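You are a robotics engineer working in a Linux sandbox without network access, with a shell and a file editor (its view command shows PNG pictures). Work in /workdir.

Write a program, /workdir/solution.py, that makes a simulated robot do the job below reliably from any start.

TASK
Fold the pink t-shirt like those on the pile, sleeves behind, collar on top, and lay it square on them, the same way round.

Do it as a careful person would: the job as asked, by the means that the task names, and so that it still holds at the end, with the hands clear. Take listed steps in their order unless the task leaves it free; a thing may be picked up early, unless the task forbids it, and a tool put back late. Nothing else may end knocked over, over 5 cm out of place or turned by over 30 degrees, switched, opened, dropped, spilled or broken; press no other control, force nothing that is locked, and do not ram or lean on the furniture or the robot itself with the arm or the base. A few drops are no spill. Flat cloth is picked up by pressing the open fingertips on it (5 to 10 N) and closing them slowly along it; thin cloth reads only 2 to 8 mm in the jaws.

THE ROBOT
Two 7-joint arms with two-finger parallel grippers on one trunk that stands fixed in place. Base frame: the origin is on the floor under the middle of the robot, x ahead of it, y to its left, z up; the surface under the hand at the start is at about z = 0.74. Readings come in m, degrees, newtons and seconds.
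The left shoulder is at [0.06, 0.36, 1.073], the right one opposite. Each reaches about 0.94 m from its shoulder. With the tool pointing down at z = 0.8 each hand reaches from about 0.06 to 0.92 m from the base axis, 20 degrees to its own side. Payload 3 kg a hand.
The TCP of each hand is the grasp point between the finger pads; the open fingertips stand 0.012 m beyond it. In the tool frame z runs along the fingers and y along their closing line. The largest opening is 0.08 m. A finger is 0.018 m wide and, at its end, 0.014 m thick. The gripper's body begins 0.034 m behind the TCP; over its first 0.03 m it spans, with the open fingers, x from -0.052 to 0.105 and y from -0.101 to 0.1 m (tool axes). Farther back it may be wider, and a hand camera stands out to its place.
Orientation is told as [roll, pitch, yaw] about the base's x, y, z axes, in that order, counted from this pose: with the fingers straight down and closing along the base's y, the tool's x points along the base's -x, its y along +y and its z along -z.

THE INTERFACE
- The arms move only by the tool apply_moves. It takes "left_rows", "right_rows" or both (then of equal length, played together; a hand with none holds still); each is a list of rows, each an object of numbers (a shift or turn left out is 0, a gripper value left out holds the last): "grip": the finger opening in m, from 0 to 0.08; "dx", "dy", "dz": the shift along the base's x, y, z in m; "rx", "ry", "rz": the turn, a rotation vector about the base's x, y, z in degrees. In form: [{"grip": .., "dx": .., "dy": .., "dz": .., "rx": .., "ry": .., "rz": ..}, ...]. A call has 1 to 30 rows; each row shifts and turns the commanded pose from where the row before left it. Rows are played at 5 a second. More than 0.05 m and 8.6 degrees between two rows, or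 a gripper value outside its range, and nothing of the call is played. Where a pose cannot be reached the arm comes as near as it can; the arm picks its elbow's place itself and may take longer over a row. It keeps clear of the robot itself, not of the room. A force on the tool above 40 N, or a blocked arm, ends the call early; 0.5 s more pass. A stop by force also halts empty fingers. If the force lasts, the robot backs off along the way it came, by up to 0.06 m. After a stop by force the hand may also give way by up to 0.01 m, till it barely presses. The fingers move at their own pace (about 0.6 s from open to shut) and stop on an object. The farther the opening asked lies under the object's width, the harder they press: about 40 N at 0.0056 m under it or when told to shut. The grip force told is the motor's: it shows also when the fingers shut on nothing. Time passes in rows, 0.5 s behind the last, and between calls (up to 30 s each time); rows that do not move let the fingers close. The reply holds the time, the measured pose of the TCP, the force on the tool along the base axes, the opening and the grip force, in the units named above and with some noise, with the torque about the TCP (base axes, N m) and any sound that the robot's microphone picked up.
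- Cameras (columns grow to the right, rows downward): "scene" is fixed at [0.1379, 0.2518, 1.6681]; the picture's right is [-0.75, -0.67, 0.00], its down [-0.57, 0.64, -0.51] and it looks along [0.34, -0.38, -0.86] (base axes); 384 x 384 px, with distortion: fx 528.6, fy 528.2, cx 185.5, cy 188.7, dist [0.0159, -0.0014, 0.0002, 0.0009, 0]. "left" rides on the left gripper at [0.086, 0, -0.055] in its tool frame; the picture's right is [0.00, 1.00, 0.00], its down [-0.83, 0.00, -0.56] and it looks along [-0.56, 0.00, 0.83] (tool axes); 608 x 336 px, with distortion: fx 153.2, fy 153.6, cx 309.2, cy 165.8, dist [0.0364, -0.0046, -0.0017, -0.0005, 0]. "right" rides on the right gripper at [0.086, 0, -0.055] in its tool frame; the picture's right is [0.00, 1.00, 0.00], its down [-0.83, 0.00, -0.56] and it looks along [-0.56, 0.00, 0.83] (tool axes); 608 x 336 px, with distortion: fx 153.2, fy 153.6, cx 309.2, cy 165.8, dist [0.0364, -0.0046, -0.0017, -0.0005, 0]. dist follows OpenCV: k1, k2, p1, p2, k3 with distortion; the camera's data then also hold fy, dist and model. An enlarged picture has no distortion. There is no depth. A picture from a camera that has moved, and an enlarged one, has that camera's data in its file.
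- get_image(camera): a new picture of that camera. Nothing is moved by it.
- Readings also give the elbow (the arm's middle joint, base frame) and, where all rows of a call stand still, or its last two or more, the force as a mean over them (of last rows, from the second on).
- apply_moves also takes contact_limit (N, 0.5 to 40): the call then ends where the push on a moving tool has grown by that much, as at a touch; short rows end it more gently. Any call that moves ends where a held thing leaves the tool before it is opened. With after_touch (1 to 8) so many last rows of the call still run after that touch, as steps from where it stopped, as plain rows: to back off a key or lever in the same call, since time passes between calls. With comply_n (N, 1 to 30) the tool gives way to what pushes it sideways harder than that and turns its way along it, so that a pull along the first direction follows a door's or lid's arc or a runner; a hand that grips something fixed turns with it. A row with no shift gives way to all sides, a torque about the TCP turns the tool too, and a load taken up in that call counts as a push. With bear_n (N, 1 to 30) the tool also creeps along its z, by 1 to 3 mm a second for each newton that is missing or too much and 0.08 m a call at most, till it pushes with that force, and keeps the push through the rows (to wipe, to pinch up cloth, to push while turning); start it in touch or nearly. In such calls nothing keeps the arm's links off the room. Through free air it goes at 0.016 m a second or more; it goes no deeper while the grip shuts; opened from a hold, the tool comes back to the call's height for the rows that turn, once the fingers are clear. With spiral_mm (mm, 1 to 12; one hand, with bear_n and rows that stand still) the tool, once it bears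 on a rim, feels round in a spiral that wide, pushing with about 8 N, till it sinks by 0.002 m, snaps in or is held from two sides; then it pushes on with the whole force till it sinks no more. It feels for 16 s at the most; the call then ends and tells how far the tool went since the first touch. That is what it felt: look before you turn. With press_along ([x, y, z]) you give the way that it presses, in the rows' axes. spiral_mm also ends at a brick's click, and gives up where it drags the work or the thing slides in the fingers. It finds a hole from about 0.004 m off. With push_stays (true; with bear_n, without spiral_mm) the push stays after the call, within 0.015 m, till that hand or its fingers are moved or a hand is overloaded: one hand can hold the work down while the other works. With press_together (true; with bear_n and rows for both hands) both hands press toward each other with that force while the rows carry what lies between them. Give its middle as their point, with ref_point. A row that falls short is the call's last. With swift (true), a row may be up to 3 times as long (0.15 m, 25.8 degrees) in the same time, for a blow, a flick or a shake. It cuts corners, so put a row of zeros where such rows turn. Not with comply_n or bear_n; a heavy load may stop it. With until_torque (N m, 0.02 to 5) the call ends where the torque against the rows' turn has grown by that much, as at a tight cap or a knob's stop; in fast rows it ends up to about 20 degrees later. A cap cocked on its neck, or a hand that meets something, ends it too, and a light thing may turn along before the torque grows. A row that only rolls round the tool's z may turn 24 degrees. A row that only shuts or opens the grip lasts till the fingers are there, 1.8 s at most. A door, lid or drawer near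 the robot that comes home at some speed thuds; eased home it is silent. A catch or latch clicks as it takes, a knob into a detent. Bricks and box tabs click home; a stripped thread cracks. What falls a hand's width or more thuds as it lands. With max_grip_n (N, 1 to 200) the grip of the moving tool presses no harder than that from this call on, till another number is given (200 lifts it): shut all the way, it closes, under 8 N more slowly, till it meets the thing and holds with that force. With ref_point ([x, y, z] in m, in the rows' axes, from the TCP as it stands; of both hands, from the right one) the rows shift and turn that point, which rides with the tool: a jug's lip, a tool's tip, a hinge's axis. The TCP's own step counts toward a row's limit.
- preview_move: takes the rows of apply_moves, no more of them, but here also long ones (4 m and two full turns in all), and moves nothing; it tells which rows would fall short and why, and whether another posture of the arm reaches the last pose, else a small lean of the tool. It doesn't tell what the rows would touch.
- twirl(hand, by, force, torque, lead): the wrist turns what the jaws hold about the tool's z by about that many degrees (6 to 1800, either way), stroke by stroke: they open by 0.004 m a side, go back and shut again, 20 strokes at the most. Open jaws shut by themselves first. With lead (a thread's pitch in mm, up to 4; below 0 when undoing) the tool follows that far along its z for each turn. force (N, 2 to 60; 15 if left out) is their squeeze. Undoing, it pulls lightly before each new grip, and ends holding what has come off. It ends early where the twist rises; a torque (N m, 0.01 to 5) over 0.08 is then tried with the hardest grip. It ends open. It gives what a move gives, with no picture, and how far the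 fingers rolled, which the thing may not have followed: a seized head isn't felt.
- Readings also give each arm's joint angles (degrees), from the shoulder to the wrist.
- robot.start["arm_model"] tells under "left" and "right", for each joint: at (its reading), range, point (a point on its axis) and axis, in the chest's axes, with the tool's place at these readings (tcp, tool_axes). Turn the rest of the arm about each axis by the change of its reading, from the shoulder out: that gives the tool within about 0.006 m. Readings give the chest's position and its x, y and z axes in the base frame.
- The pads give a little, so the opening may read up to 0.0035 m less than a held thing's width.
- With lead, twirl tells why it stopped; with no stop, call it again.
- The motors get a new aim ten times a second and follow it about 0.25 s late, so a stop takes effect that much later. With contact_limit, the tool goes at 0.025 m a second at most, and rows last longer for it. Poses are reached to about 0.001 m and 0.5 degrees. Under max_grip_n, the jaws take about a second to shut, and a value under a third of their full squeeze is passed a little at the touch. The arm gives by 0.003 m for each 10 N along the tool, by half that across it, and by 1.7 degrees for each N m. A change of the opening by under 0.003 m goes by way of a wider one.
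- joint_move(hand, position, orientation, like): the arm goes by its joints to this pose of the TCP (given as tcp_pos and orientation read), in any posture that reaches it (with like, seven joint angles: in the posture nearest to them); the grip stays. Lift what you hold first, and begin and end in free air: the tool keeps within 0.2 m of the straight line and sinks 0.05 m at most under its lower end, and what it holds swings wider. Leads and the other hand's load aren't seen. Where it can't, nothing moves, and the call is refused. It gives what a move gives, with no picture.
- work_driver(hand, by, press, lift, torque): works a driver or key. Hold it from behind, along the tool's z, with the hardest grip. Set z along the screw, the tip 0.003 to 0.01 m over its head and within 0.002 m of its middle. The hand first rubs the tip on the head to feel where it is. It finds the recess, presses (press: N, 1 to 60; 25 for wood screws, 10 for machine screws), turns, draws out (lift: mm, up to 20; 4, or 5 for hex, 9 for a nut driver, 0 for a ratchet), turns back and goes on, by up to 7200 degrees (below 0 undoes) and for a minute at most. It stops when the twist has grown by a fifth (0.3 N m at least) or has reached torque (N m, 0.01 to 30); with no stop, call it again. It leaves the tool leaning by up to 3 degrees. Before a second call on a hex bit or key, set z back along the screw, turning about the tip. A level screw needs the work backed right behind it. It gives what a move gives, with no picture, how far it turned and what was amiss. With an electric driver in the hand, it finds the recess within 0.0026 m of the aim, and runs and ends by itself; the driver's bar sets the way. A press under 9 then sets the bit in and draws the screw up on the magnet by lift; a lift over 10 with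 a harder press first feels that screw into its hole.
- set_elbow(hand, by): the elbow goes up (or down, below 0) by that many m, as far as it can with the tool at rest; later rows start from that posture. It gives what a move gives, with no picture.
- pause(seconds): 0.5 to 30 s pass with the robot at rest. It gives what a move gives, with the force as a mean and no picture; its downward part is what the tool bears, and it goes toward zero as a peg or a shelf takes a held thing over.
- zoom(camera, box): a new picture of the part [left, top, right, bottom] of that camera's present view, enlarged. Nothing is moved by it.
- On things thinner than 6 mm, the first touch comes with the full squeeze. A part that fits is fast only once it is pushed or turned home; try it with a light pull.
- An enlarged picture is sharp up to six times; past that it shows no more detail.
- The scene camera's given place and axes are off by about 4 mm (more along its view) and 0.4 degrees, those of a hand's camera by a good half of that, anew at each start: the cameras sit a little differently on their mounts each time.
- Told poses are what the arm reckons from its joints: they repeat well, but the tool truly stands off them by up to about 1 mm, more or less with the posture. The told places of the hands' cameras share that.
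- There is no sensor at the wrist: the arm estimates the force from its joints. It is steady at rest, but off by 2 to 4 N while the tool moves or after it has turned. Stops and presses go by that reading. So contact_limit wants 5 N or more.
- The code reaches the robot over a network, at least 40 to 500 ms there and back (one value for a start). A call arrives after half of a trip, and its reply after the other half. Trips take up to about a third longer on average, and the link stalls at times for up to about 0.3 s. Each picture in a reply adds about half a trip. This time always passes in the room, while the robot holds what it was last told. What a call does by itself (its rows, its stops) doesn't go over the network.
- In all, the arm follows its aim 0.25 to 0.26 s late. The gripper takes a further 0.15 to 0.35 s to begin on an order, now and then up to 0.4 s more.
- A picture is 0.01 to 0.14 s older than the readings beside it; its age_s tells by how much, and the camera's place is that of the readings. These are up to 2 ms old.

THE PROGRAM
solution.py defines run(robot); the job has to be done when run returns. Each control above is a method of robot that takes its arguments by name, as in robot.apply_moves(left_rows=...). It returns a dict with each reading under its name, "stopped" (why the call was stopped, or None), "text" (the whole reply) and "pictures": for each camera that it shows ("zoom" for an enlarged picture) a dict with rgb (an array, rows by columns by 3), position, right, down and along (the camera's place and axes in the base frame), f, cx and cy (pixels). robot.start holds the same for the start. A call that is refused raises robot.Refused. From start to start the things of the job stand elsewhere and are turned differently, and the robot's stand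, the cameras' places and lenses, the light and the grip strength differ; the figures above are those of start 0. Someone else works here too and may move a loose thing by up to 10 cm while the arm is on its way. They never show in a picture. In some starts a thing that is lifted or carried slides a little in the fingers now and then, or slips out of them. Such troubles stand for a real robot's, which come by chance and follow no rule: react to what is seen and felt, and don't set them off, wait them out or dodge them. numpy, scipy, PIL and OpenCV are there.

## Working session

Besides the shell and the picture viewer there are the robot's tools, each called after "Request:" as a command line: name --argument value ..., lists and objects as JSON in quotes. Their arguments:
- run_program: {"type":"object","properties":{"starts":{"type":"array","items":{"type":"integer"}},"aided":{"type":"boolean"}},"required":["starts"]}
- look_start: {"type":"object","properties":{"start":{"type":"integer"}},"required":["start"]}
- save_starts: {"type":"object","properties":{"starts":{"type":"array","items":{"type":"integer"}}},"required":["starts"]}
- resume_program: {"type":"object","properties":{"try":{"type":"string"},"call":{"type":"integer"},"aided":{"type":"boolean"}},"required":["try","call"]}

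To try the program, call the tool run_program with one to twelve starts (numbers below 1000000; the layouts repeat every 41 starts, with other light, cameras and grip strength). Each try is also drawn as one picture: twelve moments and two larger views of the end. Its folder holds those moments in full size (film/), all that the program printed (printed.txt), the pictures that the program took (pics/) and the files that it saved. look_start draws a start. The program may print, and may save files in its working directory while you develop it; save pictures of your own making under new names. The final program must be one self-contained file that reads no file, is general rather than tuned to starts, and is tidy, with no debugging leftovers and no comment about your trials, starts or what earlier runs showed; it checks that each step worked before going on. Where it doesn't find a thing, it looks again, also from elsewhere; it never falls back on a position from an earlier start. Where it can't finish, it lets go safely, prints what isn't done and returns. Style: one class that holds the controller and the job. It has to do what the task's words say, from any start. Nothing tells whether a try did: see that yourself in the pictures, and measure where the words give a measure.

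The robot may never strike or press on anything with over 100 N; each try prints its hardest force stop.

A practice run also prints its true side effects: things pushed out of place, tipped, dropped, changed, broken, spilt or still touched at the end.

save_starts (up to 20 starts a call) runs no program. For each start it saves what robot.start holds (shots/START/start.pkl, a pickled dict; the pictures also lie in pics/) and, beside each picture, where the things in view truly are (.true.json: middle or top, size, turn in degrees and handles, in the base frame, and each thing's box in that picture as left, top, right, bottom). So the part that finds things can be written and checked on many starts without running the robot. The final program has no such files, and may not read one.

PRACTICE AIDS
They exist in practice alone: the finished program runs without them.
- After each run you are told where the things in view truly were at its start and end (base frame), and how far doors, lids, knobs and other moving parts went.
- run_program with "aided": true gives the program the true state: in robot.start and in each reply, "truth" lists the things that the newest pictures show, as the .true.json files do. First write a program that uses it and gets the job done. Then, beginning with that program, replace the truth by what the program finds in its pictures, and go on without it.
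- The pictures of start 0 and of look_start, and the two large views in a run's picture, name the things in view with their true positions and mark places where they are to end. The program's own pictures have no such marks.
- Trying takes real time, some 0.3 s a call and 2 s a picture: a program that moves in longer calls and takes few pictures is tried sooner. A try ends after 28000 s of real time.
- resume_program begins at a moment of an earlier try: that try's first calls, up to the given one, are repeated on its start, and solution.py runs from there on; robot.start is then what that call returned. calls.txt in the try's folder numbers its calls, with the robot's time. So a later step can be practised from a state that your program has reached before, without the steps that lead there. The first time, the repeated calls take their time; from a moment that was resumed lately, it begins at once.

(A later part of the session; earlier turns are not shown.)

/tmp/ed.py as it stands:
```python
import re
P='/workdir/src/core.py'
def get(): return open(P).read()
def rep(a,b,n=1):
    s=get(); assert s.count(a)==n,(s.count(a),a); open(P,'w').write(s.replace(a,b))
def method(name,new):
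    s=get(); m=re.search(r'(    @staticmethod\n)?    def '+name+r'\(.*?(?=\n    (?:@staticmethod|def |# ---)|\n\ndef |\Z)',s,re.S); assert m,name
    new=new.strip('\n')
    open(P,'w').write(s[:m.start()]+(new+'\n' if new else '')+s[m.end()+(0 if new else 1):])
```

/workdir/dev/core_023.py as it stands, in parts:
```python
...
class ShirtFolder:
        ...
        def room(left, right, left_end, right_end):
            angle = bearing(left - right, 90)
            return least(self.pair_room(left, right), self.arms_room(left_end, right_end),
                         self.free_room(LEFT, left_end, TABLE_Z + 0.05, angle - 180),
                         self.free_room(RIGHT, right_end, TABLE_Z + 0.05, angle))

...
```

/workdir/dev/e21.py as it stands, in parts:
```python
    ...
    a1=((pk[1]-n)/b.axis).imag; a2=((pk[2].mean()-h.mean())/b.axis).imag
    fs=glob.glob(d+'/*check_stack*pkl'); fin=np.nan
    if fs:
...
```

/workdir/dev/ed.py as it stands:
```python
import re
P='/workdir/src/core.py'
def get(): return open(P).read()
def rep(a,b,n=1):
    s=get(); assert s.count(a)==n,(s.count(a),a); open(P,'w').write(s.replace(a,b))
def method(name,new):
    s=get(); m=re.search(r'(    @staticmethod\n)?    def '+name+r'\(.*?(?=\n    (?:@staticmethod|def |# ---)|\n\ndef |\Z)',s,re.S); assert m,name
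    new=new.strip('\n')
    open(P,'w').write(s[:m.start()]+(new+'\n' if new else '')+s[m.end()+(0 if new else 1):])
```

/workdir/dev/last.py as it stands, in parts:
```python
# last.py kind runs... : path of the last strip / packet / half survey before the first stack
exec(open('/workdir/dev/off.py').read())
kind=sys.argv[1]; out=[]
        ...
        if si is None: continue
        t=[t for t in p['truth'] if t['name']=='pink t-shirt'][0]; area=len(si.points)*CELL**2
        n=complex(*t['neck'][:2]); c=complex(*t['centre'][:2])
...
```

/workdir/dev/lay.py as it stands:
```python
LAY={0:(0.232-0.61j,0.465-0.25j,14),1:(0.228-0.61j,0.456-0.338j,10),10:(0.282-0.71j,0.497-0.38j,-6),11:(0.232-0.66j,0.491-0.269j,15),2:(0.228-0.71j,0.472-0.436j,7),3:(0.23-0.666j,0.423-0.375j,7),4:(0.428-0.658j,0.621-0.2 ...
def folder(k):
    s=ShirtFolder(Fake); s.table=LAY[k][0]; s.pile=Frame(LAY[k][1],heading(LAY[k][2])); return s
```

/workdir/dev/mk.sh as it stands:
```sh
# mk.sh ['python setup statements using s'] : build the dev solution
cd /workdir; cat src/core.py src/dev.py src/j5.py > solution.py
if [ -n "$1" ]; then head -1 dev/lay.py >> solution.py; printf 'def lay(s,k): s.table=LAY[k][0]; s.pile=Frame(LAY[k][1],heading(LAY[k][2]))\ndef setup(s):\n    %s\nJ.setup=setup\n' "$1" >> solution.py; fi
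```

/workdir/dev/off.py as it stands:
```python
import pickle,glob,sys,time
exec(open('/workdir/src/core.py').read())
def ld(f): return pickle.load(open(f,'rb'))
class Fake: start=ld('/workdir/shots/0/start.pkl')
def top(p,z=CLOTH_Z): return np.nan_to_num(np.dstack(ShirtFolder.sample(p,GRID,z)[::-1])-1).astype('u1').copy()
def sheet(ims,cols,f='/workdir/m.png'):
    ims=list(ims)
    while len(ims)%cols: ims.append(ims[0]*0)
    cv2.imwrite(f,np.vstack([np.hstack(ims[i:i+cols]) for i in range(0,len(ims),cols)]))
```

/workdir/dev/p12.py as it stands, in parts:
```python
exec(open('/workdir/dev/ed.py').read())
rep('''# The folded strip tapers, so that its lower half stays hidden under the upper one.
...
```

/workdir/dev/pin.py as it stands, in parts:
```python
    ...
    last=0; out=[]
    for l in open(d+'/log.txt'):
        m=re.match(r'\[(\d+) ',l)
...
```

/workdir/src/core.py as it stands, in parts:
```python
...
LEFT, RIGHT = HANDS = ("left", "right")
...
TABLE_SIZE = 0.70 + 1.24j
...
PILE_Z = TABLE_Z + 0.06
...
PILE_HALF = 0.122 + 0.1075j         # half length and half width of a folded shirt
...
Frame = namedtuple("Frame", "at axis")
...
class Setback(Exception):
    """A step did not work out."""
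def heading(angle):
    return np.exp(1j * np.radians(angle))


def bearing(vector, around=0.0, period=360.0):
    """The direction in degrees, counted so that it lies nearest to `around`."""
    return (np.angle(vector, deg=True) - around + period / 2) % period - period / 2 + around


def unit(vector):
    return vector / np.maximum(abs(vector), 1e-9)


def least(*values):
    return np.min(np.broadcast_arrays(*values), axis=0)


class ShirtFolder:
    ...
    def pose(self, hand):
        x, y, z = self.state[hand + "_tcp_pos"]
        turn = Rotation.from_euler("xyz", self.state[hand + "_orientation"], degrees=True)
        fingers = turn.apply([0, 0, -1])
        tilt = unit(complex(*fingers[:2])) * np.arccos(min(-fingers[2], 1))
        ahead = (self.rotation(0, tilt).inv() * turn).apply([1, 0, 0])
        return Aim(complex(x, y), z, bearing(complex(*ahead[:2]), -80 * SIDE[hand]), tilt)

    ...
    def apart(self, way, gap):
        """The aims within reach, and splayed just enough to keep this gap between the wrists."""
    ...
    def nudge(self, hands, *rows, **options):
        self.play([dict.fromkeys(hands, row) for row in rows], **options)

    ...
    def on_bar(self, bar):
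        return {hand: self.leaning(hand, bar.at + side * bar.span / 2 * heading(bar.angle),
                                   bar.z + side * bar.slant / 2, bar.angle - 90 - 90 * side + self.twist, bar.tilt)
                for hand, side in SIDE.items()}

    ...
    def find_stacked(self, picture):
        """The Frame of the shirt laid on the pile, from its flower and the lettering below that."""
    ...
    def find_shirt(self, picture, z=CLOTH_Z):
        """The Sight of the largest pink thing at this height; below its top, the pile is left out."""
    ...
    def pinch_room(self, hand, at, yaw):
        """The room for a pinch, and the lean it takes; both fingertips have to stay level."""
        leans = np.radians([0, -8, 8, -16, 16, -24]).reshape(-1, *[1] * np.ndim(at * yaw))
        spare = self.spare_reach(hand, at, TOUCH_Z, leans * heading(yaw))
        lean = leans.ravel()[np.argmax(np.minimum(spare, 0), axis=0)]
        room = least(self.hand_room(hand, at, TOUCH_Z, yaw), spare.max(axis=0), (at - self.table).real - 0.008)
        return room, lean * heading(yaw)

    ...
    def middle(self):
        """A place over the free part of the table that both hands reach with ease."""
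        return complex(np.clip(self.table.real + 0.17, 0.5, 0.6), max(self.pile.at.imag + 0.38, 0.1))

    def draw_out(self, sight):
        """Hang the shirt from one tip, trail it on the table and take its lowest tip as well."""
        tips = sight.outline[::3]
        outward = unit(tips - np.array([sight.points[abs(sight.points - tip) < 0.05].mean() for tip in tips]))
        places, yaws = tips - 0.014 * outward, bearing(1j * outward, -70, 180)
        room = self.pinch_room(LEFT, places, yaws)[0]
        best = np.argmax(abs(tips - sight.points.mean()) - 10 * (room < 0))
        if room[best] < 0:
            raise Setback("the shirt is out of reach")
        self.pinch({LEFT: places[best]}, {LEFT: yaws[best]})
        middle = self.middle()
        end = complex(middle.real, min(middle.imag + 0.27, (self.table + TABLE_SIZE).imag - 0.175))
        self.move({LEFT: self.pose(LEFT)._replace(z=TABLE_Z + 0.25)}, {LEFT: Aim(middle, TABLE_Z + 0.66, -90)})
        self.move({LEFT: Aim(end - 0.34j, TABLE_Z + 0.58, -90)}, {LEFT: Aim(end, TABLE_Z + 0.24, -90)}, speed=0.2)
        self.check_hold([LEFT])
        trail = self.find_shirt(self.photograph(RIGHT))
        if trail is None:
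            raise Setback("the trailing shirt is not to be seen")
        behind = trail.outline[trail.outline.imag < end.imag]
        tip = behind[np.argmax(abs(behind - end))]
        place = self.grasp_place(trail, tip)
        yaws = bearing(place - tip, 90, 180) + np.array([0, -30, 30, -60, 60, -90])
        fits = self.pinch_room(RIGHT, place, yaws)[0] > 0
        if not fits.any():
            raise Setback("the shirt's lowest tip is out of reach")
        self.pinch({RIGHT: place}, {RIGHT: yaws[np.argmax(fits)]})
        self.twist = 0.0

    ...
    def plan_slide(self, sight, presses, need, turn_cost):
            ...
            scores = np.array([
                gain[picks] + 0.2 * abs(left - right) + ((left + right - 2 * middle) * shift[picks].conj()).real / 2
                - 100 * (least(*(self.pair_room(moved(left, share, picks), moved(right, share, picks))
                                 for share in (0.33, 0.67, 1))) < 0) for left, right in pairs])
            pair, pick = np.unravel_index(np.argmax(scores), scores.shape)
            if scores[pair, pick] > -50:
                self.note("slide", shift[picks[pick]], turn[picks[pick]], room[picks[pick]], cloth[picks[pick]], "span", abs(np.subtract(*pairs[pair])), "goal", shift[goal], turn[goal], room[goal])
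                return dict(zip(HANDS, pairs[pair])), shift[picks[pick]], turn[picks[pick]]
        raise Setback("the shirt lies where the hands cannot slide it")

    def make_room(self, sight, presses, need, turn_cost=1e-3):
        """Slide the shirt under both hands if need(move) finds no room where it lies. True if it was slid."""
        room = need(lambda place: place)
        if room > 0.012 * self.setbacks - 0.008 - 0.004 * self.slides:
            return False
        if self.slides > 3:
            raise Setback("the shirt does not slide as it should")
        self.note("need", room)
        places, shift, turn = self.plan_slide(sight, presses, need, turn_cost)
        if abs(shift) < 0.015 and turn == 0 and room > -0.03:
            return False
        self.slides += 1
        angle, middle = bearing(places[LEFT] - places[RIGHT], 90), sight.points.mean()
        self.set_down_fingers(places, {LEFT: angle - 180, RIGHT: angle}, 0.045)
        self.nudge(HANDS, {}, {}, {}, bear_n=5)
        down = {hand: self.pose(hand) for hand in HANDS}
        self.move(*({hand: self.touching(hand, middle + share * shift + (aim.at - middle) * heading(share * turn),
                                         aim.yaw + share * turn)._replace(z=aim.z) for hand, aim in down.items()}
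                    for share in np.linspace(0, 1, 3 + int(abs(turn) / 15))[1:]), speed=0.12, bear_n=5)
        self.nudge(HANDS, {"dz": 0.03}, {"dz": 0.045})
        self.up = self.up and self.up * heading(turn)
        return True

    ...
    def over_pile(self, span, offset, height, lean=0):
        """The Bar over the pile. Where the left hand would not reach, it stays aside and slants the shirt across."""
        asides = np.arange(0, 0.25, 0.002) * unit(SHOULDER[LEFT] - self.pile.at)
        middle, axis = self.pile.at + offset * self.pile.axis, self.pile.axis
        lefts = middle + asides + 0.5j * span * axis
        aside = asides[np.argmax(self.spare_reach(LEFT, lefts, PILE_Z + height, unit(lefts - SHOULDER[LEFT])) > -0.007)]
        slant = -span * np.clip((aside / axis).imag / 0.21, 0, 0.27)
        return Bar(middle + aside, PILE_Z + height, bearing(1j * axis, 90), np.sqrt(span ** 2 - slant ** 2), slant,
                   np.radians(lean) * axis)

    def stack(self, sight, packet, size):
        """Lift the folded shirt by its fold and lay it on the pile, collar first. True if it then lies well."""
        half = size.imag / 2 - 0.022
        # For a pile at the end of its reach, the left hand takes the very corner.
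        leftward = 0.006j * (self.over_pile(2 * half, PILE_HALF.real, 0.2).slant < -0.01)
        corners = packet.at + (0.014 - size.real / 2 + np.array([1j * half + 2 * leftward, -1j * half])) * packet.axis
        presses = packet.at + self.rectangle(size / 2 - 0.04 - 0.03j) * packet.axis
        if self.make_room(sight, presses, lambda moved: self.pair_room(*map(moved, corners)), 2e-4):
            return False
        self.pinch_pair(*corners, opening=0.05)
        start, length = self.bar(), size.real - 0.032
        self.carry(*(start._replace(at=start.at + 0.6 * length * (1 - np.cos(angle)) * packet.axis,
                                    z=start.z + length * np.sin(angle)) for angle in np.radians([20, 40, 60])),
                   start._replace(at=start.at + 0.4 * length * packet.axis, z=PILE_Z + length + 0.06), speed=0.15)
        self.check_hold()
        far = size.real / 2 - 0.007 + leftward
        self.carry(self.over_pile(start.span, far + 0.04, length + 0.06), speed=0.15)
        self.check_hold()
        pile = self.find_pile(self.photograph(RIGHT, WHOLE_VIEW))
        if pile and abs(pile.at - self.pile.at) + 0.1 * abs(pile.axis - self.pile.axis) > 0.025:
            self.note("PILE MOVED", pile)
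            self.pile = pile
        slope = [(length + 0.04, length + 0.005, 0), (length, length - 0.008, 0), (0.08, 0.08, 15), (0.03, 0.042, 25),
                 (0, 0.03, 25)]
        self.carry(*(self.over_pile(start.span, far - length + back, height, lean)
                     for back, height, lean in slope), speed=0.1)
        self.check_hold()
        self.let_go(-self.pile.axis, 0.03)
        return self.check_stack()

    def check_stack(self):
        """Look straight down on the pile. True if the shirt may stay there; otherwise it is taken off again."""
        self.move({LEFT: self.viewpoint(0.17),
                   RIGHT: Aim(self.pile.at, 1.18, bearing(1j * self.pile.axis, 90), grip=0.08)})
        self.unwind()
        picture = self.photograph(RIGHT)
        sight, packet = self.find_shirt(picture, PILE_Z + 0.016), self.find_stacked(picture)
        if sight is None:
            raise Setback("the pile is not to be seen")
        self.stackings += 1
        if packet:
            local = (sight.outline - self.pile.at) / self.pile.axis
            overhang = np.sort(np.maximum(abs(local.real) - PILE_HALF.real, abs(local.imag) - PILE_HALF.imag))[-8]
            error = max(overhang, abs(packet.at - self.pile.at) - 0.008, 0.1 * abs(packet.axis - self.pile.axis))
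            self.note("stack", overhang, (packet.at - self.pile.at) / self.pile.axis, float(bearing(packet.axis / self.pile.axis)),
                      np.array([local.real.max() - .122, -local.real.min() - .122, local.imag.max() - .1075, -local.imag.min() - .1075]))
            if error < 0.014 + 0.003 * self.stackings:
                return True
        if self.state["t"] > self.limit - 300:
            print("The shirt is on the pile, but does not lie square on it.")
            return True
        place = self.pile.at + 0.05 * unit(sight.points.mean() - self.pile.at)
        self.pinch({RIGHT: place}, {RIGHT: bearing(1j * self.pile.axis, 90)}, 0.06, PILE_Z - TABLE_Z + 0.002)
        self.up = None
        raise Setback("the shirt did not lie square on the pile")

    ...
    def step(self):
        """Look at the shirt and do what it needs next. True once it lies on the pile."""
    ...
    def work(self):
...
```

View /workdir/m.png

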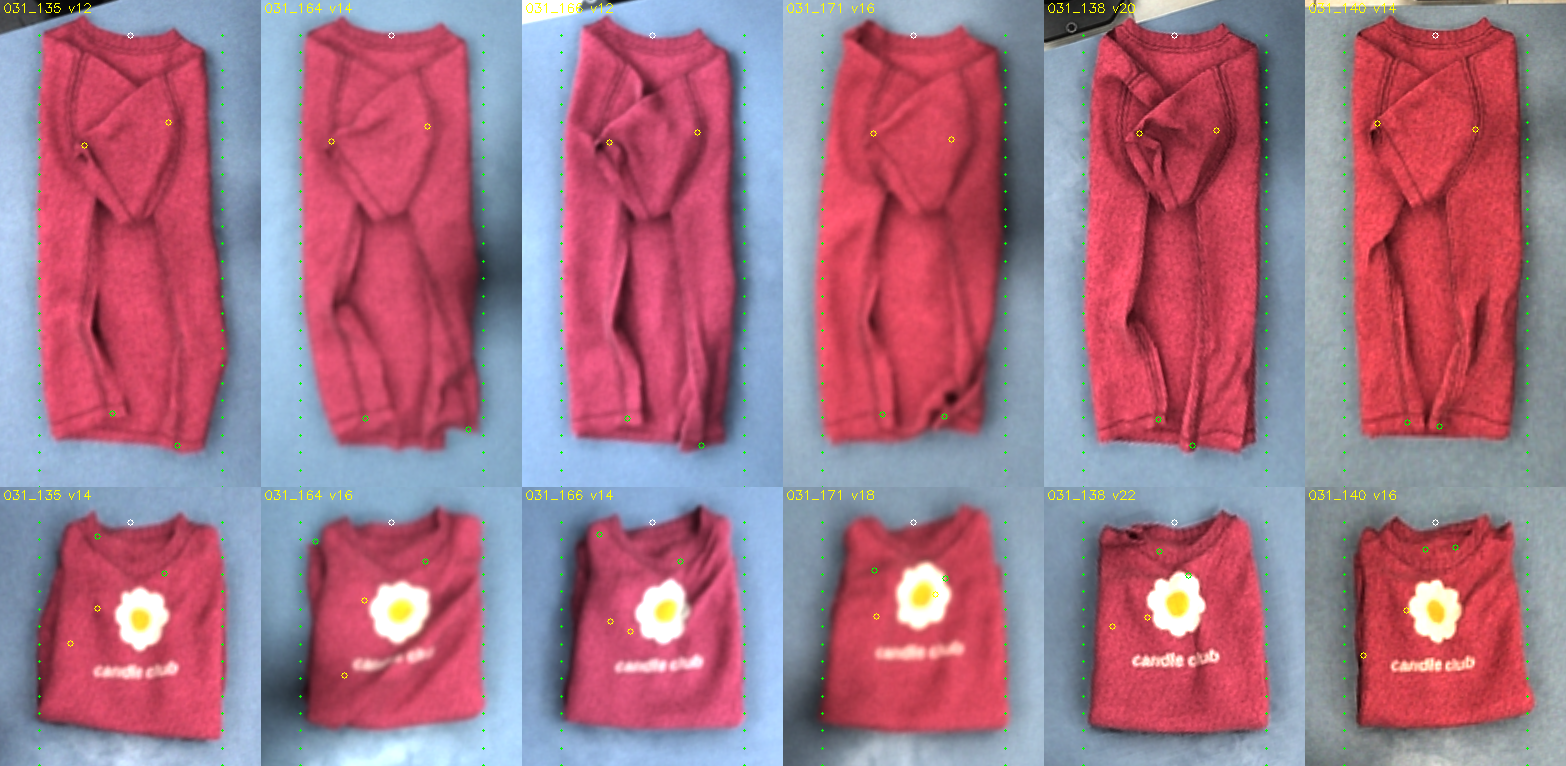

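```bash
cd /workdir && cat > dev/e23.py <<'EOF'
exec(open('/workdir/dev/off.py').read())
import re
R=[]
for d in sys.argv[1:]:
  boxes=[]; last=None
  for l in open(d+'/log.txt'):
      if '] box' in l: last=l.split()
      if '] stack' in l: boxes.append(last)
  for f,b in zip(sorted(glob.glob(d+'/*check_stack*pkl')),boxes):
    p=ld(f); T=p['truth']; t=[t for t in T if t['name']=='pink t-shirt'][0]
    s=ShirtFolder(Fake); s.table=p['table']; s.pile=Frame(*p['pile']); c,ax=s.pile
    L=lambda q:(complex(*q[:2])-c)/ax
    C=np.array([L(q) for q in t['corners']]); C=C[np.argsort(np.angle(C))]
    size=complex(b[6]); fl=complex(b[8])
    a=s.apart(s.on_bar(s.over_pile(size.imag-.044,-.1,.03,25)),.012)
    tl,tr=[np.degrees(1)*a[h].tilt/ax for h in HANDS]
    si=s.find_shirt(p,PILE_Z+.016); O=(si.outline-c)/ax; pk=s.find_stacked(p)
    near=lambda y:O.real[(abs(O.imag-y)<.02)&(O.real<0)].mean()
    R.append((c.real,f"{d[5:].replace('start',''):8} {c.real:.2f}{c.imag:+.2f} {bearing(ax):3.0f} L{tl.real:4.0f}{tl.imag:4.0f} R{tr.real:4.0f}{tr.imag:4.0f} len{size.real*1e3:4.0f} fl{fl.real*1e3:3.0f}{fl.imag*1e3:4.0f} | near{C[3].real*1e3:5.0f}{C[0].real*1e3:5.0f} y{(C[3]+C[0]).imag*500:4.0f} neck{L(t['neck']).real*1e3:4.0f}{L(t['neck']).imag*1e3:4.0f} far y{(C[1]+C[2]).imag*500:4.0f} w{(C[2]-C[1]).imag*1e3:4.0f} mid{L(t['centre']).real*1e3:4.0f}{L(t['centre']).imag*1e3:4.0f}"))
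for r in sorted(R): print(r[1])
EOF
python dev/e23.py runs/029_* runs/030_* runs/031_*
```

```text
030_101  0.41-0.33  -4 L   5 -10 R -19   3 len 242 fl  7  -3 | near -112 -126 y   7 neck 105   6 far y -12 w 204 mid -14  -0
031_171  0.41-0.25 -15 L   9 -10 R -18 -10 len 258 fl 29  -2 | near -124 -134 y   3 neck 103 -13 far y   1 w 226 mid -17  -3
031_142  0.41-0.33  -4 L   5 -12 R -18   4 len 254 fl  1  -7 | near -118 -135 y   5 neck 105 -15 far y  -6 w 215 mid -14  -1
029_85   0.42-0.38   7 L   1 -11 R  -5   8 len 246 fl 10   4 | near -109 -120 y  12 neck 112  11 far y   7 w 228 mid  -8   7
029_83   0.46-0.34   9 L   2 -12 R   2   5 len 233 fl  9  -3 | near  -98 -105 y   7 neck 119  13 far y -16 w 210 mid   8  -1
031_164  0.47-0.25  14 L   1 -10 R   1   4 len 247 fl 11  -6 | near -118 -108 y  -1 neck 112   4 far y -16 w 234 mid  -2  -9
030_100  0.47-0.46   6 L   2 -15 R   3   6 len 246 fl  7  -6 | near -116 -108 y   0 neck 111  16 far y  -4 w 211 mid  -4   3
031_166  0.47-0.44   7 L   2 -16 R   2   8 len 247 fl 10 -13 | near -116 -118 y   4 neck 115   2 far y   2 w 235 mid  -6  -2
029_84   0.48-0.44   8 L   2 -13 R   3   5 len 239 fl  8  -2 | near -109 -102 y   5 neck 119  15 far y  16 w 233 mid   4   2
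030_95   0.49-0.29 -16 L  14 -12 R  -2  -1 len 239 fl 17   3 | near  -98 -122 y   8 neck 120   4 far y  -7 w 211 mid  -2  -1
030_96   0.49-0.35  10 L   2 -11 R   2   3 len 252 fl 17 -15 | near -114 -126 y   7 neck 130 -18 far y -10 w 216 mid  -6   0
029_93   0.49-0.28  16 L   1 -11 R   2   5 len 241 fl 13   1 | near -115 -106 y   1 neck 120  17 far y   3 w 227 mid   1   2
029_92   0.50-0.38  -6 L   8 -12 R   3  -0 len 241 fl  7   5 | near -100 -115 y   6 neck 115  11 far y -17 w 205 mid   3  -4
031_137  0.50-0.35  10 L   2 -12 R   2   4 len 249 fl 15   1 | near -115 -106 y  -4 neck 120  24 far y   7 w 200 mid  -1   1
030_94   0.54-0.41  -3 L   7 -13 R   4   1 len 255 fl 13   3 | near -114 -107 y   2 neck 118   9 far y   4 w 202 mid  -2   3
031_135  0.54-0.41  -3 L   7 -12 R   4  -0 len 249 fl  6  -6 | near -109 -115 y   0 neck 115   6 far y  -5 w 238 mid  -4  -2
029_91   0.56-0.20  13 L   4  -9 R   6  -1 len 246 fl 16 -12 | near -102 -108 y   7 neck 127   1 far y  -4 w 251 mid   7   8
030_132  0.56-0.20  13 L   4  -9 R   6  -0 len 259 fl 24  -1 | near -118 -124 y   1 neck 126  -8 far y  -9 w 199 mid  -9  -3
029_87   0.56-0.30  22 L   1 -12 R   6   5 len 242 fl 11   7 | near -107 -106 y   4 neck 120   1 far y  12 w 197 mid   3   7
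031_138  0.59-0.20  -6 L  13 -12 R   5   2 len 247 fl 24   0 | near -107 -111 y   2 neck 123  -6 far y   4 w 196 mid  -4  -1
030_97   0.59-0.21  -6 L  14 -12 R   6   2 len 256 fl 26 -11 | near -117 -108 y -10 neck 129  -9 far y -17 w 234 mid   2 -12
029_86   0.62-0.27  23 L   1 -12 R   9   2 len 239 fl 11   6 | near -106  -90 y  -0 neck 127  26 far y  16 w 219 mid   8   3
031_168  0.62-0.27  23 L   1 -12 R   9   2 len 251 fl 13  -4 | near -107 -117 y   2 neck 119  15 far y   1 w 203 mid  -6  -1
030_98   0.63-0.38   4 L   7 -13 R   8  -1 len 250 fl 16   2 | near -115 -113 y  -0 neck 123  26 far y   3 w 238 mid  -2   2
030_99   0.65-0.26   8 L   8 -11 R  10  -1 len 245 fl 17  10 | near -110 -110 y  -0 neck 121  24 far y  19 w 199 mid  -3   5
031_140  0.65-0.26   9 L   7 -11 R  10  -1 len 238 fl 13   2 | near -104 -108 y  -1 neck 125   5 far y  -4 w 198 mid   2   1
029_88   0.70-0.29  28 L   1 -14 R  13   1 len 244 fl 15   4 | near -111 -106 y   2 neck 121  11 far y  -7 w 242 mid   4  -1
031_170  0.70-0.28  28 L   1 -13 R  13  -0 len 245 fl 16   2 | near -112 -114 y   4 neck 115  18 far y   3 w 200 mid  -9   3
030_129  0.70-0.29  28 L   1 -14 R  13   1 len 250 fl 18 -15 | near -117 -113 y  -2 neck 117   1 far y   4 w 214 mid  -5  -2
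031_172  0.72-0.42  25 L   9 -51 R  13 -11 len 245 fl 11   3 | near -111 -111 y  -6 neck 121   6 far y  15 w 211 mid  -3   2
031_172  0.72-0.42  25 L   9 -51 R  13 -11 len 258 fl 17   2 | near -123 -119 y  -4 neck 115  25 far y  20 w 221 mid -12  10
```

```bash
cd /workdir && for d in runs/029_* runs/030_* runs/031_*; do grep "] stack" $d/log.txt | sed "s/.*] stack/${d:5:3}_${d##*start}/; s/\b0\././g; s/  */ /g"; done; python dev/big.py 6 0.34 0.0013 $(for f in runs/031*/*check_stack*pkl; do echo $f@0.815; done)
```

```text
029_83 .015 (.003+.01j) 4.498 [ .015 -.009 .011 .015]
029_84 .013 (.003+.015j) -.432 [ .008 -.01 .014 -.001]
029_85 .013 (-.004+.019j) -1.037 [.009 .002 .013 .001]
029_86 .018 (.01+.02j) 5.952 [ .022 -.011 .015 -.005]
029_87 .016 (-.001+.017j) -4.912 [ .012 -.01 .017 -.004]
029_88 .016 (.004+.012j) 1.955 [ .009 -.007 .009 .017]
029_91 .019 (.011+.001j) -.643 [ .008 -.008 .018 .02 ]
029_92 .014 (-.005+.006j) .707 [ .012 -.006 .006 .015]
029_93 .009 (.008+.014j) 3.722 [ .013 -.012 .004 .003]
030_100 .01 (-.007+.008j) 2.034 [ .008 -.001 .011 .007]
030_101 .013 (-.016+.001j) -1.372 [.002 .009 .004 .013]
030_129 .01 (-.001-.005j) 4.202 [.005 .002 .003 .011]
030_132 .011 (.005-.002j) -1.4 [ .008 .01 -.004 .012]
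030_94 .004 (.006+.01j) 2.018 [ .007 -.002 .004 -. ]
030_95 .011 .008j -.381 [.005 .005 .002 .013]
030_96 .009 (.006-.013j) -2.588 [.009 .008 .001 .009]
030_97 .021 (.018-.01j) -2.696 [.009 .002 .013 .022]
030_98 .014 (.007+.014j) 5.558 [ .014 -.006 .015 .005]
030_99 .009 (.003+.02j) 5.082 [ .009 -.004 .009 .001]
031_135 .011 (-.003+.001j) -.124 [ .005 -.004 .01 .011]
031_137 .015 (.005+.016j) 5.188 [ .016 -.004 .015 .004]
031_138 .004 (.008+.003j) -1.043 [ .005 .004 -.003 .004]
031_140 .008 (.002+.006j) -2.548 [ .009 -.008 -.009 .002]
031_142 .014 (-.023-.002j) -5.689 [-.009 .015 .001 .005]
031_164 .022 (-.005+.001j) .42 [ .003 -.001 .008 .022]
031_166 .008 (-.003+.003j) 3.934 [.001 .004 .003 .009]
031_168 .007 (-.001+.011j) 3.345 [.007 .002 .005 .008]
031_170 .005 (-.004+.013j) 4.48 [.008 .004 .005 .005]
031_171 .015 (.002-.007j) -1.252 [-.008 .015 .008 .015]
031_172 .02 .013j 6.295 [.008 .011 .021 . ]
031_172 .017 (.004+.007j) 3.213 [ .006 -.003 .018 .001]
```

View /workdir/m.png

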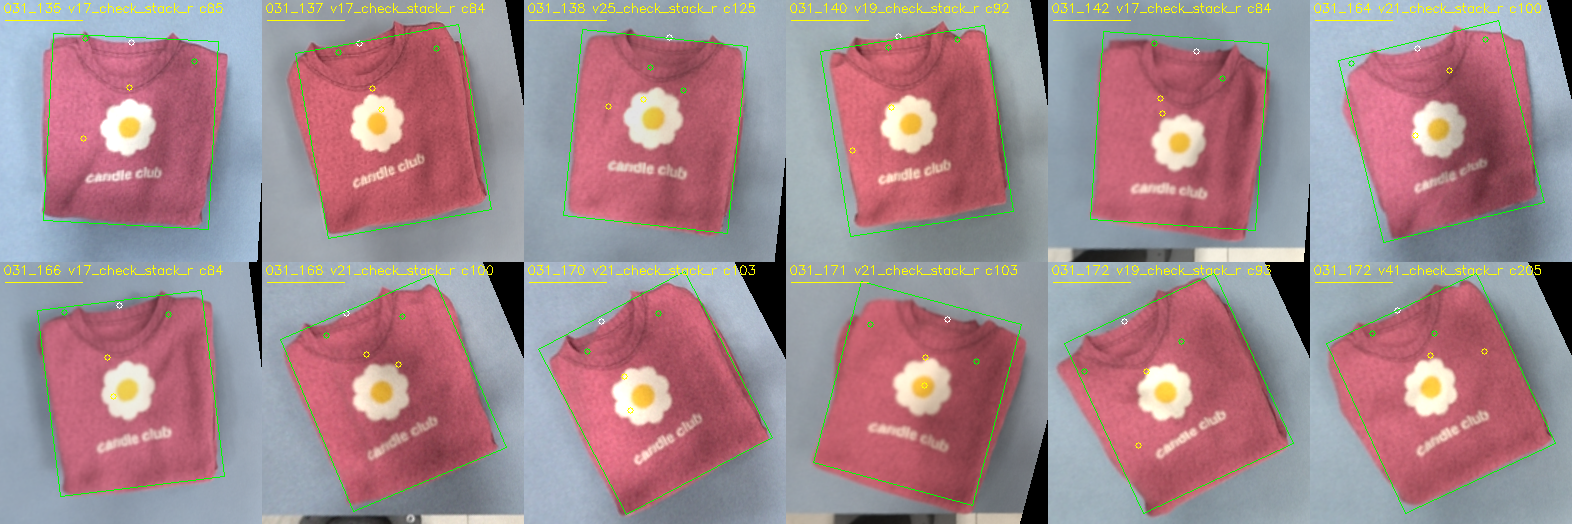

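```bash
cd /workdir && cp src/core.py src/core_031.py && cat > /tmp/e.py <<'EOF'
exec(open('/workdir/dev/ed.py').read())
rep('''        raise Setback("the shirt lies where the hands cannot slide it")
''','''        # Where two hands find no room, the left one draws the shirt straight along.
        ahead = middle + 0.05 * unit(shift)
        free = least(*(self.pinch_room(LEFT, ahead + share * shift, -90)[0] for share in (0, 1))) > 0
        picks = np.flatnonzero(free & (turn == 0) & (abs(shift) > 0.03))
        if not len(picks):
            raise Setback("the shirt lies where the hands cannot slide it")
        pick = picks[np.argmax(gain[picks])]
        self.note("slide1", shift[pick], room[pick], cloth[pick], "goal", shift[goal], turn[goal], room[goal])
        return {LEFT: ahead[pick]}, shift[pick], 0.0
''')
rep('''        angle, middle = bearing(places[LEFT] - places[RIGHT], 90), sight.points.mean()
''','''        angle, middle = bearing(places[LEFT] - places[RIGHT], 90) if RIGHT in places else 90, sight.points.mean()
''')
rep('''        self.nudge(HANDS, {}, {}, {}, bear_n=5)
        down = {hand: self.pose(hand) for hand in HANDS}''','''        self.nudge(places, {}, {}, {}, bear_n=5)
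        down = {hand: self.pose(hand) for hand in places}''')
rep('''speed=0.12, bear_n=5)
        self.nudge(HANDS,''','''speed=0.12, bear_n=5)
        self.nudge(places,''')
rep("Slide the shirt under both hands if","Slide the shirt under the fingertips if")
rep('''        if trail is None:
            raise Setback("the trailing shirt is not to be seen")
''','''        if trail is None or trail.outline.imag.min() > end.imag - 0.17:
            raise Setback("the shirt did not fall open")
''')
rep('''        far = size.real / 2 - 0.007 + leftward
''','''        # Close to the robot the fingers lean backward, and draw the shirt along as they leave it.
        far = size.real / 2 + np.interp(self.pile.at.real, [0.41, 0.47], [0.004, -0.008]) + leftward
''')
rep('''            overhang = np.sort(np.maximum(abs(local.real) - PILE_HALF.real, abs(local.imag) - PILE_HALF.imag))[-8]
            error = max(overhang, abs(packet.at - self.pile.at) - 0.008, 0.1 * abs(packet.axis - self.pile.axis))
            self.note("stack", overhang, (packet.at - self.pile.at) / self.pile.axis, float(bearing(packet.axis / self.pile.axis)),
                      np.array([local.real.max() - .122, -local.real.min() - .122, local.imag.max() - .1075, -local.imag.min() - .1075]))
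            if error < 0.014 + 0.003 * self.stackings:
''','''            edges = np.sort([[local.real, local.imag], [-local.real, -local.imag]])[..., -8]
            overhang = edges - [PILE_HALF.real, PILE_HALF.imag]
            error = max(overhang.max(), overhang.sum(axis=0).max() - 0.009, abs(packet.at - self.pile.at) - 0.005,
                        0.13 * abs(packet.axis - self.pile.axis))
            self.note("stack", error, (packet.at - self.pile.at) / self.pile.axis, float(bearing(packet.axis / self.pile.axis)), overhang.T.ravel())
            if error < 0.0125 + 0.0015 * self.stackings:
''')
EOF
python /tmp/e.py; cat > dev/e24.py <<'EOF'
exec(open('/workdir/dev/off.py').read())
class S(ShirtFolder):
    def note(s,*a): print(*[np.round(x,3) if isinstance(x,(float,complex,np.ndarray)) else x for x in a])
    def set_down_fingers(s,*a): print('down',a); raise Setback('x')
    def survey(s,z): return s.find_shirt(s.p,z)
for v,up in (('16',-16),('25',None),('50',16)):
    p=ld(f'runs/031_start173/v{v}_survey_l.pkl'); s=S(Fake); s.p=p; s.table=p['table']; s.pile=Frame(*p['pile'])
    if up: s.up=heading(up); s.halved=True
    t=time.process_time()
    try: s.step()
    except Setback as e: print(e,time.process_time()-t)
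s.pile=Frame(.72-.42j,heading(25))
for back,h,l in [(.255,.22,0),(.215,.207,0),(.08,.08,15),(.03,.042,25),(0,.03,25)]:
    b=s.over_pile(.165,.117+.006j-.215+back,h,l); print(np.round((b.at-s.pile.at)/s.pile.axis-(.117-.215+back),3),round(b.slant,3))
for f in sorted(glob.glob('runs/03[01]*/*draw_out*pkl')):
    p=ld(f); s.table=p['table']; s.pile=Frame(*p['pile']); m=s.middle(); e=min(m.imag + 0.27, (s.table + TABLE_SIZE).imag - 0.175); si=s.find_shirt(p); print(si and round(e-si.outline.imag.min(),2),end=' ')
EOF
python dev/e24.py
```

```text
box (0.725+0.09j) -16.037 (0.251+0.205j) 0.902 (0.016+0.002j)
need -0.03
slide1 (-0.025+0.02j) 0.025 0.01 goal (-0.012+0.02j) 0.0 0.025
down ({'left': np.complex128(0.6786760328950293+0.12300275857340259j)}, {'left': -90, 'right': 90}, 0.045)
x 0.20861346000000003
need -0.018
slide1 (-0.05-0.02j) 0.025 0.01 goal (-0.05-0.02j) 0.0 0.025
down ({'left': np.complex128(0.6489244849103691+0.26826569075838425j)}, {'left': -90, 'right': 90}, 0.045)
x 0.450760826
box (0.658+0.127j) 16.066 (0.248+0.202j) 0.933 (0.01+0.012j)
need -0.057
slide1 0.04j 0.023 0.01 goal 0.02j -7.5 0.023
down ({'left': np.complex128(0.6536829852790147+0.1750896953098262j)}, {'left': -90, 'right': 90}, 0.045)
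x 0.1887022949999999
(-0.016+0.066j) -0.045
(-0.012+0.048j) -0.033
(-0.004+0.021j) -0.012
(-0.004+0.02j) -0.011
(-0.003+0.016j) -0.008
0.34 0.34 0.32 0.41 0.34 0.36 None 0.29 0.34 0.34 0.35 0.34 0.36 0.37 0.34 0.34 0.37 0.33 0.33 0.36 0.37 0.35 0.36 0.33 0.34 0.37 None 0.25 0.34 0.18 0.39 0.34 
```

```bash
cd /workdir && cat > /tmp/e.py <<'EOF'
exec(open('/workdir/dev/ed.py').read())
rep("(aside / axis).imag / 0.21, 0, 0.27)","(aside / axis).imag / 0.17, 0, 0.34)")
rep("end.imag - 0.17:","end.imag - 0.2:")
EOF
python /tmp/e.py; cat > src/j5.py <<'EOF'
class J(Dev):
    limit = 260
    def job(s):
        s.setup(); s.work(); s.tr('end')
    def setup(s): pass
def run(robot): J(robot).job()
EOF
bash dev/mk.sh 's.limit=900'; d=runs/028_start49; python dev/fake.py $d/v03*r.pkl $d/v{01,04,06,08,10,12,14,16}*l.pkl 2>&1 | cut -c1-120 | tail -3
```

```text
[372 t=665 w=22] pinch l:[0.6162,0.0715,0.7533] [0,0,-101] q[2,0,0,49] F[0,0,0] o=0.003 r:[0.5831,-0.0939,0.7533] [0,0,7
[380 t=683 w=22] stack 0.022 (-0.023+0.014j) 2.276 [-0.021 -0.001  0.002 -0.015]
The shirt is on the pile, but does not lie square on it.
```

Request:
run_program --starts '[20,21,22,23,24,25,26,27,28,212,213,214]' --aided true

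```text
start 20: the program ran to its end; ended at 913 s after 338 calls; force stops 0; side effects: none; picture: runs/032_start20/film.png
truly, at the start (base frame, m): pink t-shirt middle [0.494, -0.066, 0.765], its own corners (two of the hem, then the upper outer ends) [[0.409, -0.079, 0.742], [0.497, -0.099, 0.754], [0.458, 0.029, 0.741], [0.49, -0.141, 0.741]], the middle of its top edge [0.547, 0.03, 0.743], 19% lying open; folded pink t-shirt middle [0.472, -0.407, 0.792], turned -69.0 degrees; folded pink t-shirt middle [0.481, -0.403, 0.75], turned -70.0 degrees
truly, at the end (base frame, m): pink t-shirt middle [0.56, 0.12, 0.745], its own corners (two of the hem, then the upper outer ends) [[0.528, -0.098, 0.742], [0.294, 0.03, 0.755], [0.439, 0.358, 0.75], [0.815, 0.039, 0.741]], the middle of its top edge [0.696, 0.283, 0.742], 88% lying open
The shirt is not folded and stacked: a pose was out of reach

start 21: the program ran to its end; ended at 904 s after 327 calls; force stops 0; side effects: none; picture: runs/032_start21/film.png
truly, at the start (base frame, m): pink t-shirt middle [0.563, 0.059, 0.765], its own corners (two of the hem, then the upper outer ends) [[0.479, 0.075, 0.742], [0.555, 0.027, 0.754], [0.56, 0.161, 0.741], [0.534, -0.01, 0.741]], the middle of its top edge [0.645, 0.133, 0.743], 19% lying open; folded pink t-shirt middle [0.644, -0.366, 0.792], turned -113.0 degrees; folded pink t-shirt middle [0.643, -0.374, 0.771], turned -112.0 degrees; folded pink t-shirt middle [0.651, -0.368, 0.75], turned -114.0 degrees
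truly, at the end (base frame, m): pink t-shirt middle [0.576, 0.106, 0.744], its own corners (two of the hem, then the upper outer ends) [[0.419, 0.357, 0.745], [0.736, 0.347, 0.742], [0.833, -0.014, 0.742], [0.346, 0.009, 0.757]], the middle of its top edge [0.569, -0.111, 0.742], 96% lying open
The shirt is not folded and stacked: the shirt did not fall open

start 22: the program ran to its end; ended at 668 s after 285 calls; force stops 0; side effects: none; picture: runs/032_start22/film.png
truly, at the start (base frame, m): pink t-shirt middle [0.617, 0.022, 0.765], its own corners (two of the hem, then the upper outer ends) [[0.532, 0.009, 0.742], [0.62, -0.011, 0.754], [0.581, 0.117, 0.741], [0.612, -0.053, 0.741]], the middle of its top edge [0.671, 0.118, 0.743], 19% lying open; folded pink t-shirt middle [0.728, -0.348, 0.792], turned -79.0 degrees; folded pink t-shirt middle [0.735, -0.348, 0.771], turned -78.0 degrees; folded pink t-shirt middle [0.739, -0.341, 0.75], turned -81.0 degrees
truly, at the end (base frame, m): pink t-shirt middle [0.724, -0.337, 0.818], its own corners (two of the hem, then the upper outer ends) [[0.814, -0.298, 0.804], [0.798, -0.361, 0.807], [0.754, -0.297, 0.832], [0.712, -0.236, 0.814]], the middle of its top edge [0.848, -0.308, 0.796], 27% lying open; folded pink t-shirt middle [0.728, -0.348, 0.792], turned -79.0 degrees; folded pink t-shirt middle [0.735, -0.348, 0.771], turned -78.0 degrees; folded pink t-shirt middle [0.739, -0.341, 0.75], turned -81.0 degrees

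start 23: the program ran to its end; ended at 917 s after 398 calls; force stops 0; side effects: none; picture: runs/032_start23/film.png
truly, at the start (base frame, m): pink t-shirt middle [0.628, 0.028, 0.765], its own corners (two of the hem, then the upper outer ends) [[0.549, 0.063, 0.742], [0.613, -0.001, 0.754], [0.649, 0.128, 0.741], [0.584, -0.032, 0.741]], the middle of its top edge [0.725, 0.08, 0.743], 19% lying open; folded pink t-shirt middle [0.637, -0.356, 0.792], turned -68.0 degrees; folded pink t-shirt middle [0.643, -0.361, 0.771], turned -67.0 degrees; folded pink t-shirt middle [0.647, -0.352, 0.75], turned -70.0 degrees
truly, at the end (base frame, m): pink t-shirt middle [0.678, 0.101, 0.747], its own corners (two of the hem, then the upper outer ends) [[0.799, 0.387, 0.751], [0.617, 0.156, 0.742], [0.775, -0.178, 0.747], [0.484, 0.239, 0.749]], the middle of its top edge [0.548, -0.032, 0.742], 64% lying open; folded pink t-shirt middle [0.637, -0.356, 0.792], turned -68.0 degrees; folded pink t-shirt middle [0.643, -0.361, 0.771], turned -67.0 degrees; folded pink t-shirt middle [0.647, -0.352, 0.75], turned -70.0 degrees
The shirt is not folded and stacked: stopped in row 7 (left hand): the arm was blocked (forearm on something outside); the commanded pose is now the measured one

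start 24: the program ran to its end; ended at 944 s after 370 calls; force stops 0; side effects: none; picture: runs/032_start24/film.png
truly, at the start (base frame, m): pink t-shirt middle [0.49, 0.01, 0.765], its own corners (two of the hem, then the upper outer ends) [[0.407, 0.03, 0.742], [0.48, -0.022, 0.754], [0.493, 0.112, 0.741], [0.457, -0.057, 0.741]], the middle of its top edge [0.576, 0.078, 0.743], 19% lying open; folded pink t-shirt middle [0.425, -0.224, 0.792], turned -92.0 degrees; folded pink t-shirt middle [0.427, -0.232, 0.771], turned -91.0 degrees; folded pink t-shirt middle [0.433, -0.228, 0.75], turned -94.0 degrees
truly, at the end (base frame, m): pink t-shirt middle [0.739, 0.129, 0.751], its own corners (two of the hem, then the upper outer ends) [[0.791, 0.349, 0.741], [0.652, 0.274, 0.745], [0.854, -0.009, 0.75], [0.588, 0.176, 0.742]], the middle of its top edge [0.74, -0.033, 0.742], 44% lying open; folded pink t-shirt middle [0.421, -0.224, 0.792], turned -93.0 degrees; folded pink t-shirt middle [0.426, -0.232, 0.771], turned -91.0 degrees; folded pink t-shirt middle [0.432, -0.228, 0.75], turned -94.0 degrees
The shirt is not folded and stacked: the fingers hold no cloth

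start 25: the program ran to its end; ended at 708 s after 310 calls; force stops 0; side effects: none; picture: runs/032_start25/film.png
truly, at the start (base frame, m): pink t-shirt middle [0.626, 0.021, 0.765], its own corners (two of the hem, then the upper outer ends) [[0.547, -0.011, 0.742], [0.637, -0.01, 0.754], [0.569, 0.106, 0.741], [0.639, -0.052, 0.741]], the middle of its top edge [0.656, 0.127, 0.743], 19% lying open; folded pink t-shirt middle [0.639, -0.418, 0.792], turned -90.0 degrees; folded pink t-shirt middle [0.644, -0.424, 0.771], turned -89.0 degrees; folded pink t-shirt middle [0.647, -0.42, 0.75], turned -92.0 degrees
truly, at the end (base frame, m): pink t-shirt middle [0.632, -0.405, 0.819], its own corners (two of the hem, then the upper outer ends) [[0.744, -0.348, 0.804], [0.7, -0.416, 0.808], [0.648, -0.464, 0.82], [0.637, -0.323, 0.817]], the middle of its top edge [0.748, -0.385, 0.805], 27% lying open; folded pink t-shirt middle [0.639, -0.418, 0.792], turned -90.0 degrees; folded pink t-shirt middle [0.643, -0.424, 0.771], turned -89.0 degrees; folded pink t-shirt middle [0.647, -0.42, 0.75], turned -92.0 degrees
The shirt is on the pile, but does not lie square on it.

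start 26: the program ran to its end; ended at 913 s after 384 calls; force stops 0; side effects: none; picture: runs/032_start26/film.png
truly, at the start (base frame, m): pink t-shirt middle [0.539, 0.007, 0.765], its own corners (two of the hem, then the upper outer ends) [[0.454, 0.018, 0.742], [0.533, -0.026, 0.754], [0.531, 0.108, 0.741], [0.514, -0.064, 0.741]], the middle of its top edge [0.617, 0.084, 0.743], 19% lying open; folded pink t-shirt middle [0.608, -0.239, 0.792], turned -117.0 degrees; folded pink t-shirt middle [0.607, -0.243, 0.771], turned -116.0 degrees; folded pink t-shirt middle [0.615, -0.239, 0.75], turned -119.0 degrees
truly, at the end (base frame, m): pink t-shirt middle [0.581, 0.149, 0.753], its own corners (two of the hem, then the upper outer ends) [[0.633, 0.233, 0.746], [0.651, 0.137, 0.749], [0.573, 0.189, 0.756], [0.631, 0.117, 0.753]], the middle of its top edge [0.713, 0.202, 0.751], 27% lying open; folded pink t-shirt middle [0.608, -0.239, 0.792], turned -117.0 degrees; folded pink t-shirt middle [0.607, -0.243, 0.771], turned -116.0 degrees; folded pink t-shirt middle [0.615, -0.239, 0.75], turned -119.0 degrees
The shirt is not folded and stacked: stopped in row 2 (left hand): the arm was blocked (arm near the other arm); the commanded pose is now the measured one

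start 27: the program ran to its end; ended at 217 s after 91 calls; force stops 0; side effects: none; picture: runs/032_start27/film.png
truly, at the start (base frame, m): pink t-shirt middle [0.508, 0.052, 0.765], its own corners (two of the hem, then the upper outer ends) [[0.423, 0.04, 0.742], [0.511, 0.019, 0.754], [0.473, 0.148, 0.741], [0.502, -0.023, 0.741]], the middle of its top edge [0.563, 0.147, 0.743], 19% lying open; folded pink t-shirt middle [0.447, -0.352, 0.792], turned -80.0 degrees; folded pink t-shirt middle [0.453, -0.353, 0.771], turned -79.0 degrees; folded pink t-shirt middle [0.458, -0.346, 0.75], turned -81.0 degrees
truly, at the end (base frame, m): pink t-shirt middle [0.448, -0.349, 0.814], its own corners (two of the hem, then the upper outer ends) [[0.555, -0.311, 0.81], [0.557, -0.371, 0.81], [0.504, -0.31, 0.826], [0.454, -0.291, 0.814]], the middle of its top edge [0.57, -0.325, 0.808], 28% lying open; folded pink t-shirt middle [0.447, -0.352, 0.792], turned -80.0 degrees; folded pink t-shirt middle [0.453, -0.353, 0.771], turned -79.0 degrees; folded pink t-shirt middle [0.458, -0.346, 0.75], turned -81.0 degrees

start 28: the program ran to its end; ended at 911 s after 385 calls; force stops 0; side effects: none; picture: runs/032_start28/film.png
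truly, at the start (base frame, m): pink t-shirt middle [0.616, 0.011, 0.765], its own corners (two of the hem, then the upper outer ends) [[0.533, 0.034, 0.742], [0.605, -0.02, 0.754], [0.622, 0.113, 0.741], [0.581, -0.055, 0.741]], the middle of its top edge [0.704, 0.077, 0.743], 19% lying open; folded pink t-shirt middle [0.752, -0.408, 0.792], turned -110.0 degrees; folded pink t-shirt middle [0.752, -0.418, 0.771], turned -109.0 degrees; folded pink t-shirt middle [0.76, -0.412, 0.75], turned -112.0 degrees
truly, at the end (base frame, m): pink t-shirt middle [0.741, 0.124, 0.752], its own corners (two of the hem, then the upper outer ends) [[0.566, 0.219, 0.742], [0.782, 0.407, 0.747], [0.641, 0.149, 0.75], [0.709, -0.117, 0.744]], the middle of its top edge [0.802, -0.048, 0.76], 40% lying open; folded pink t-shirt middle [0.753, -0.41, 0.792], turned -109.0 degrees; folded pink t-shirt middle [0.753, -0.42, 0.771], turned -108.0 degrees; folded pink t-shirt middle [0.76, -0.414, 0.75], turned -111.0 degrees
The shirt is not folded and stacked: the shirt does not slide as it should

start 212: the program ran to its end; ended at 901 s after 362 calls; force stops 0; side effects: none; picture: runs/032_start212/film.png
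truly, at the start (base frame, m): pink t-shirt middle [0.408, 0.096, 0.765], its own corners (two of the hem, then the upper outer ends) [[0.324, 0.077, 0.742], [0.413, 0.064, 0.754], [0.364, 0.188, 0.741], [0.408, 0.021, 0.741]], the middle of its top edge [0.453, 0.196, 0.743], 19% lying open; folded pink t-shirt middle [0.41, -0.244, 0.792], turned -104.0 degrees; folded pink t-shirt middle [0.41, -0.259, 0.771], turned -103.0 degrees; folded pink t-shirt middle [0.417, -0.252, 0.75], turned -105.0 degrees
truly, at the end (base frame, m): pink t-shirt middle [0.563, 0.053, 0.748], its own corners (two of the hem, then the upper outer ends) [[0.801, 0.143, 0.744], [0.801, 0.058, 0.757], [0.48, 0.066, 0.765], [0.476, -0.029, 0.748]], the middle of its top edge [0.347, 0.003, 0.742], 48% lying open; folded pink t-shirt middle [0.41, -0.244, 0.792], turned -104.0 degrees; folded pink t-shirt middle [0.417, -0.252, 0.75], turned -105.0 degrees; folded pink t-shirt middle [0.41, -0.259, 0.771], turned -103.0 degrees
The shirt is not folded and stacked: the shirt did not lie square on the pile

start 213: the program ran to its end; ended at 920 s after 387 calls; force stops 0; side effects: none; picture: runs/032_start213/film.png
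truly, at the start (base frame, m): pink t-shirt middle [0.621, -0.025, 0.765], its own corners (two of the hem, then the upper outer ends) [[0.535, -0.027, 0.742], [0.619, -0.058, 0.754], [0.597, 0.074, 0.741], [0.606, -0.099, 0.741]], the middle of its top edge [0.686, 0.063, 0.743], 19% lying open; folded pink t-shirt middle [0.72, -0.419, 0.792], turned -66.0 degrees; folded pink t-shirt middle [0.726, -0.424, 0.771], turned -65.0 degrees; folded pink t-shirt middle [0.729, -0.416, 0.75], turned -67.0 degrees
truly, at the end (base frame, m): pink t-shirt middle [0.715, 0.064, 0.751], its own corners (two of the hem, then the upper outer ends) [[0.571, 0.201, 0.747], [0.756, 0.353, 0.742], [0.578, 0.113, 0.741], [0.663, -0.158, 0.747]], the middle of its top edge [0.733, -0.121, 0.742], 42% lying open; folded pink t-shirt middle [0.72, -0.419, 0.792], turned -66.0 degrees; folded pink t-shirt middle [0.726, -0.424, 0.771], turned -65.0 degrees; folded pink t-shirt middle [0.729, -0.416, 0.75], turned -67.0 degrees
The shirt is not folded and stacked: the shirt did not lie square on the pile

start 214: the program ran to its end; ended at 911 s after 341 calls; force stops 0; side effects: none; picture: runs/032_start214/film.png
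truly, at the start (base frame, m): pink t-shirt middle [0.559, 0.174, 0.765], its own corners (two of the hem, then the upper outer ends) [[0.475, 0.159, 0.742], [0.563, 0.141, 0.754], [0.521, 0.268, 0.741], [0.556, 0.099, 0.741]], the middle of its top edge [0.611, 0.271, 0.743], 19% lying open; folded pink t-shirt middle [0.558, -0.197, 0.792], turned -77.0 degrees; folded pink t-shirt middle [0.564, -0.197, 0.771], turned -76.0 degrees; folded pink t-shirt middle [0.569, -0.19, 0.75], turned -79.0 degrees
truly, at the end (base frame, m): pink t-shirt middle [0.588, 0.253, 0.747], its own corners (two of the hem, then the upper outer ends) [[0.855, 0.287, 0.764], [0.682, 0.498, 0.745], [0.348, 0.346, 0.752], [0.657, 0.073, 0.745]], the middle of its top edge [0.434, 0.129, 0.744], 78% lying open; folded pink t-shirt middle [0.558, -0.197, 0.792], turned -77.0 degrees; folded pink t-shirt middle [0.569, -0.19, 0.75], turned -79.0 degrees; folded pink t-shirt middle [0.564, -0.197, 0.771], turned -76.0 degrees
The shirt is not folded and stacked: stopped in row 16 (left hand): the held thing left the tool; the commanded pose is now the measured one
```

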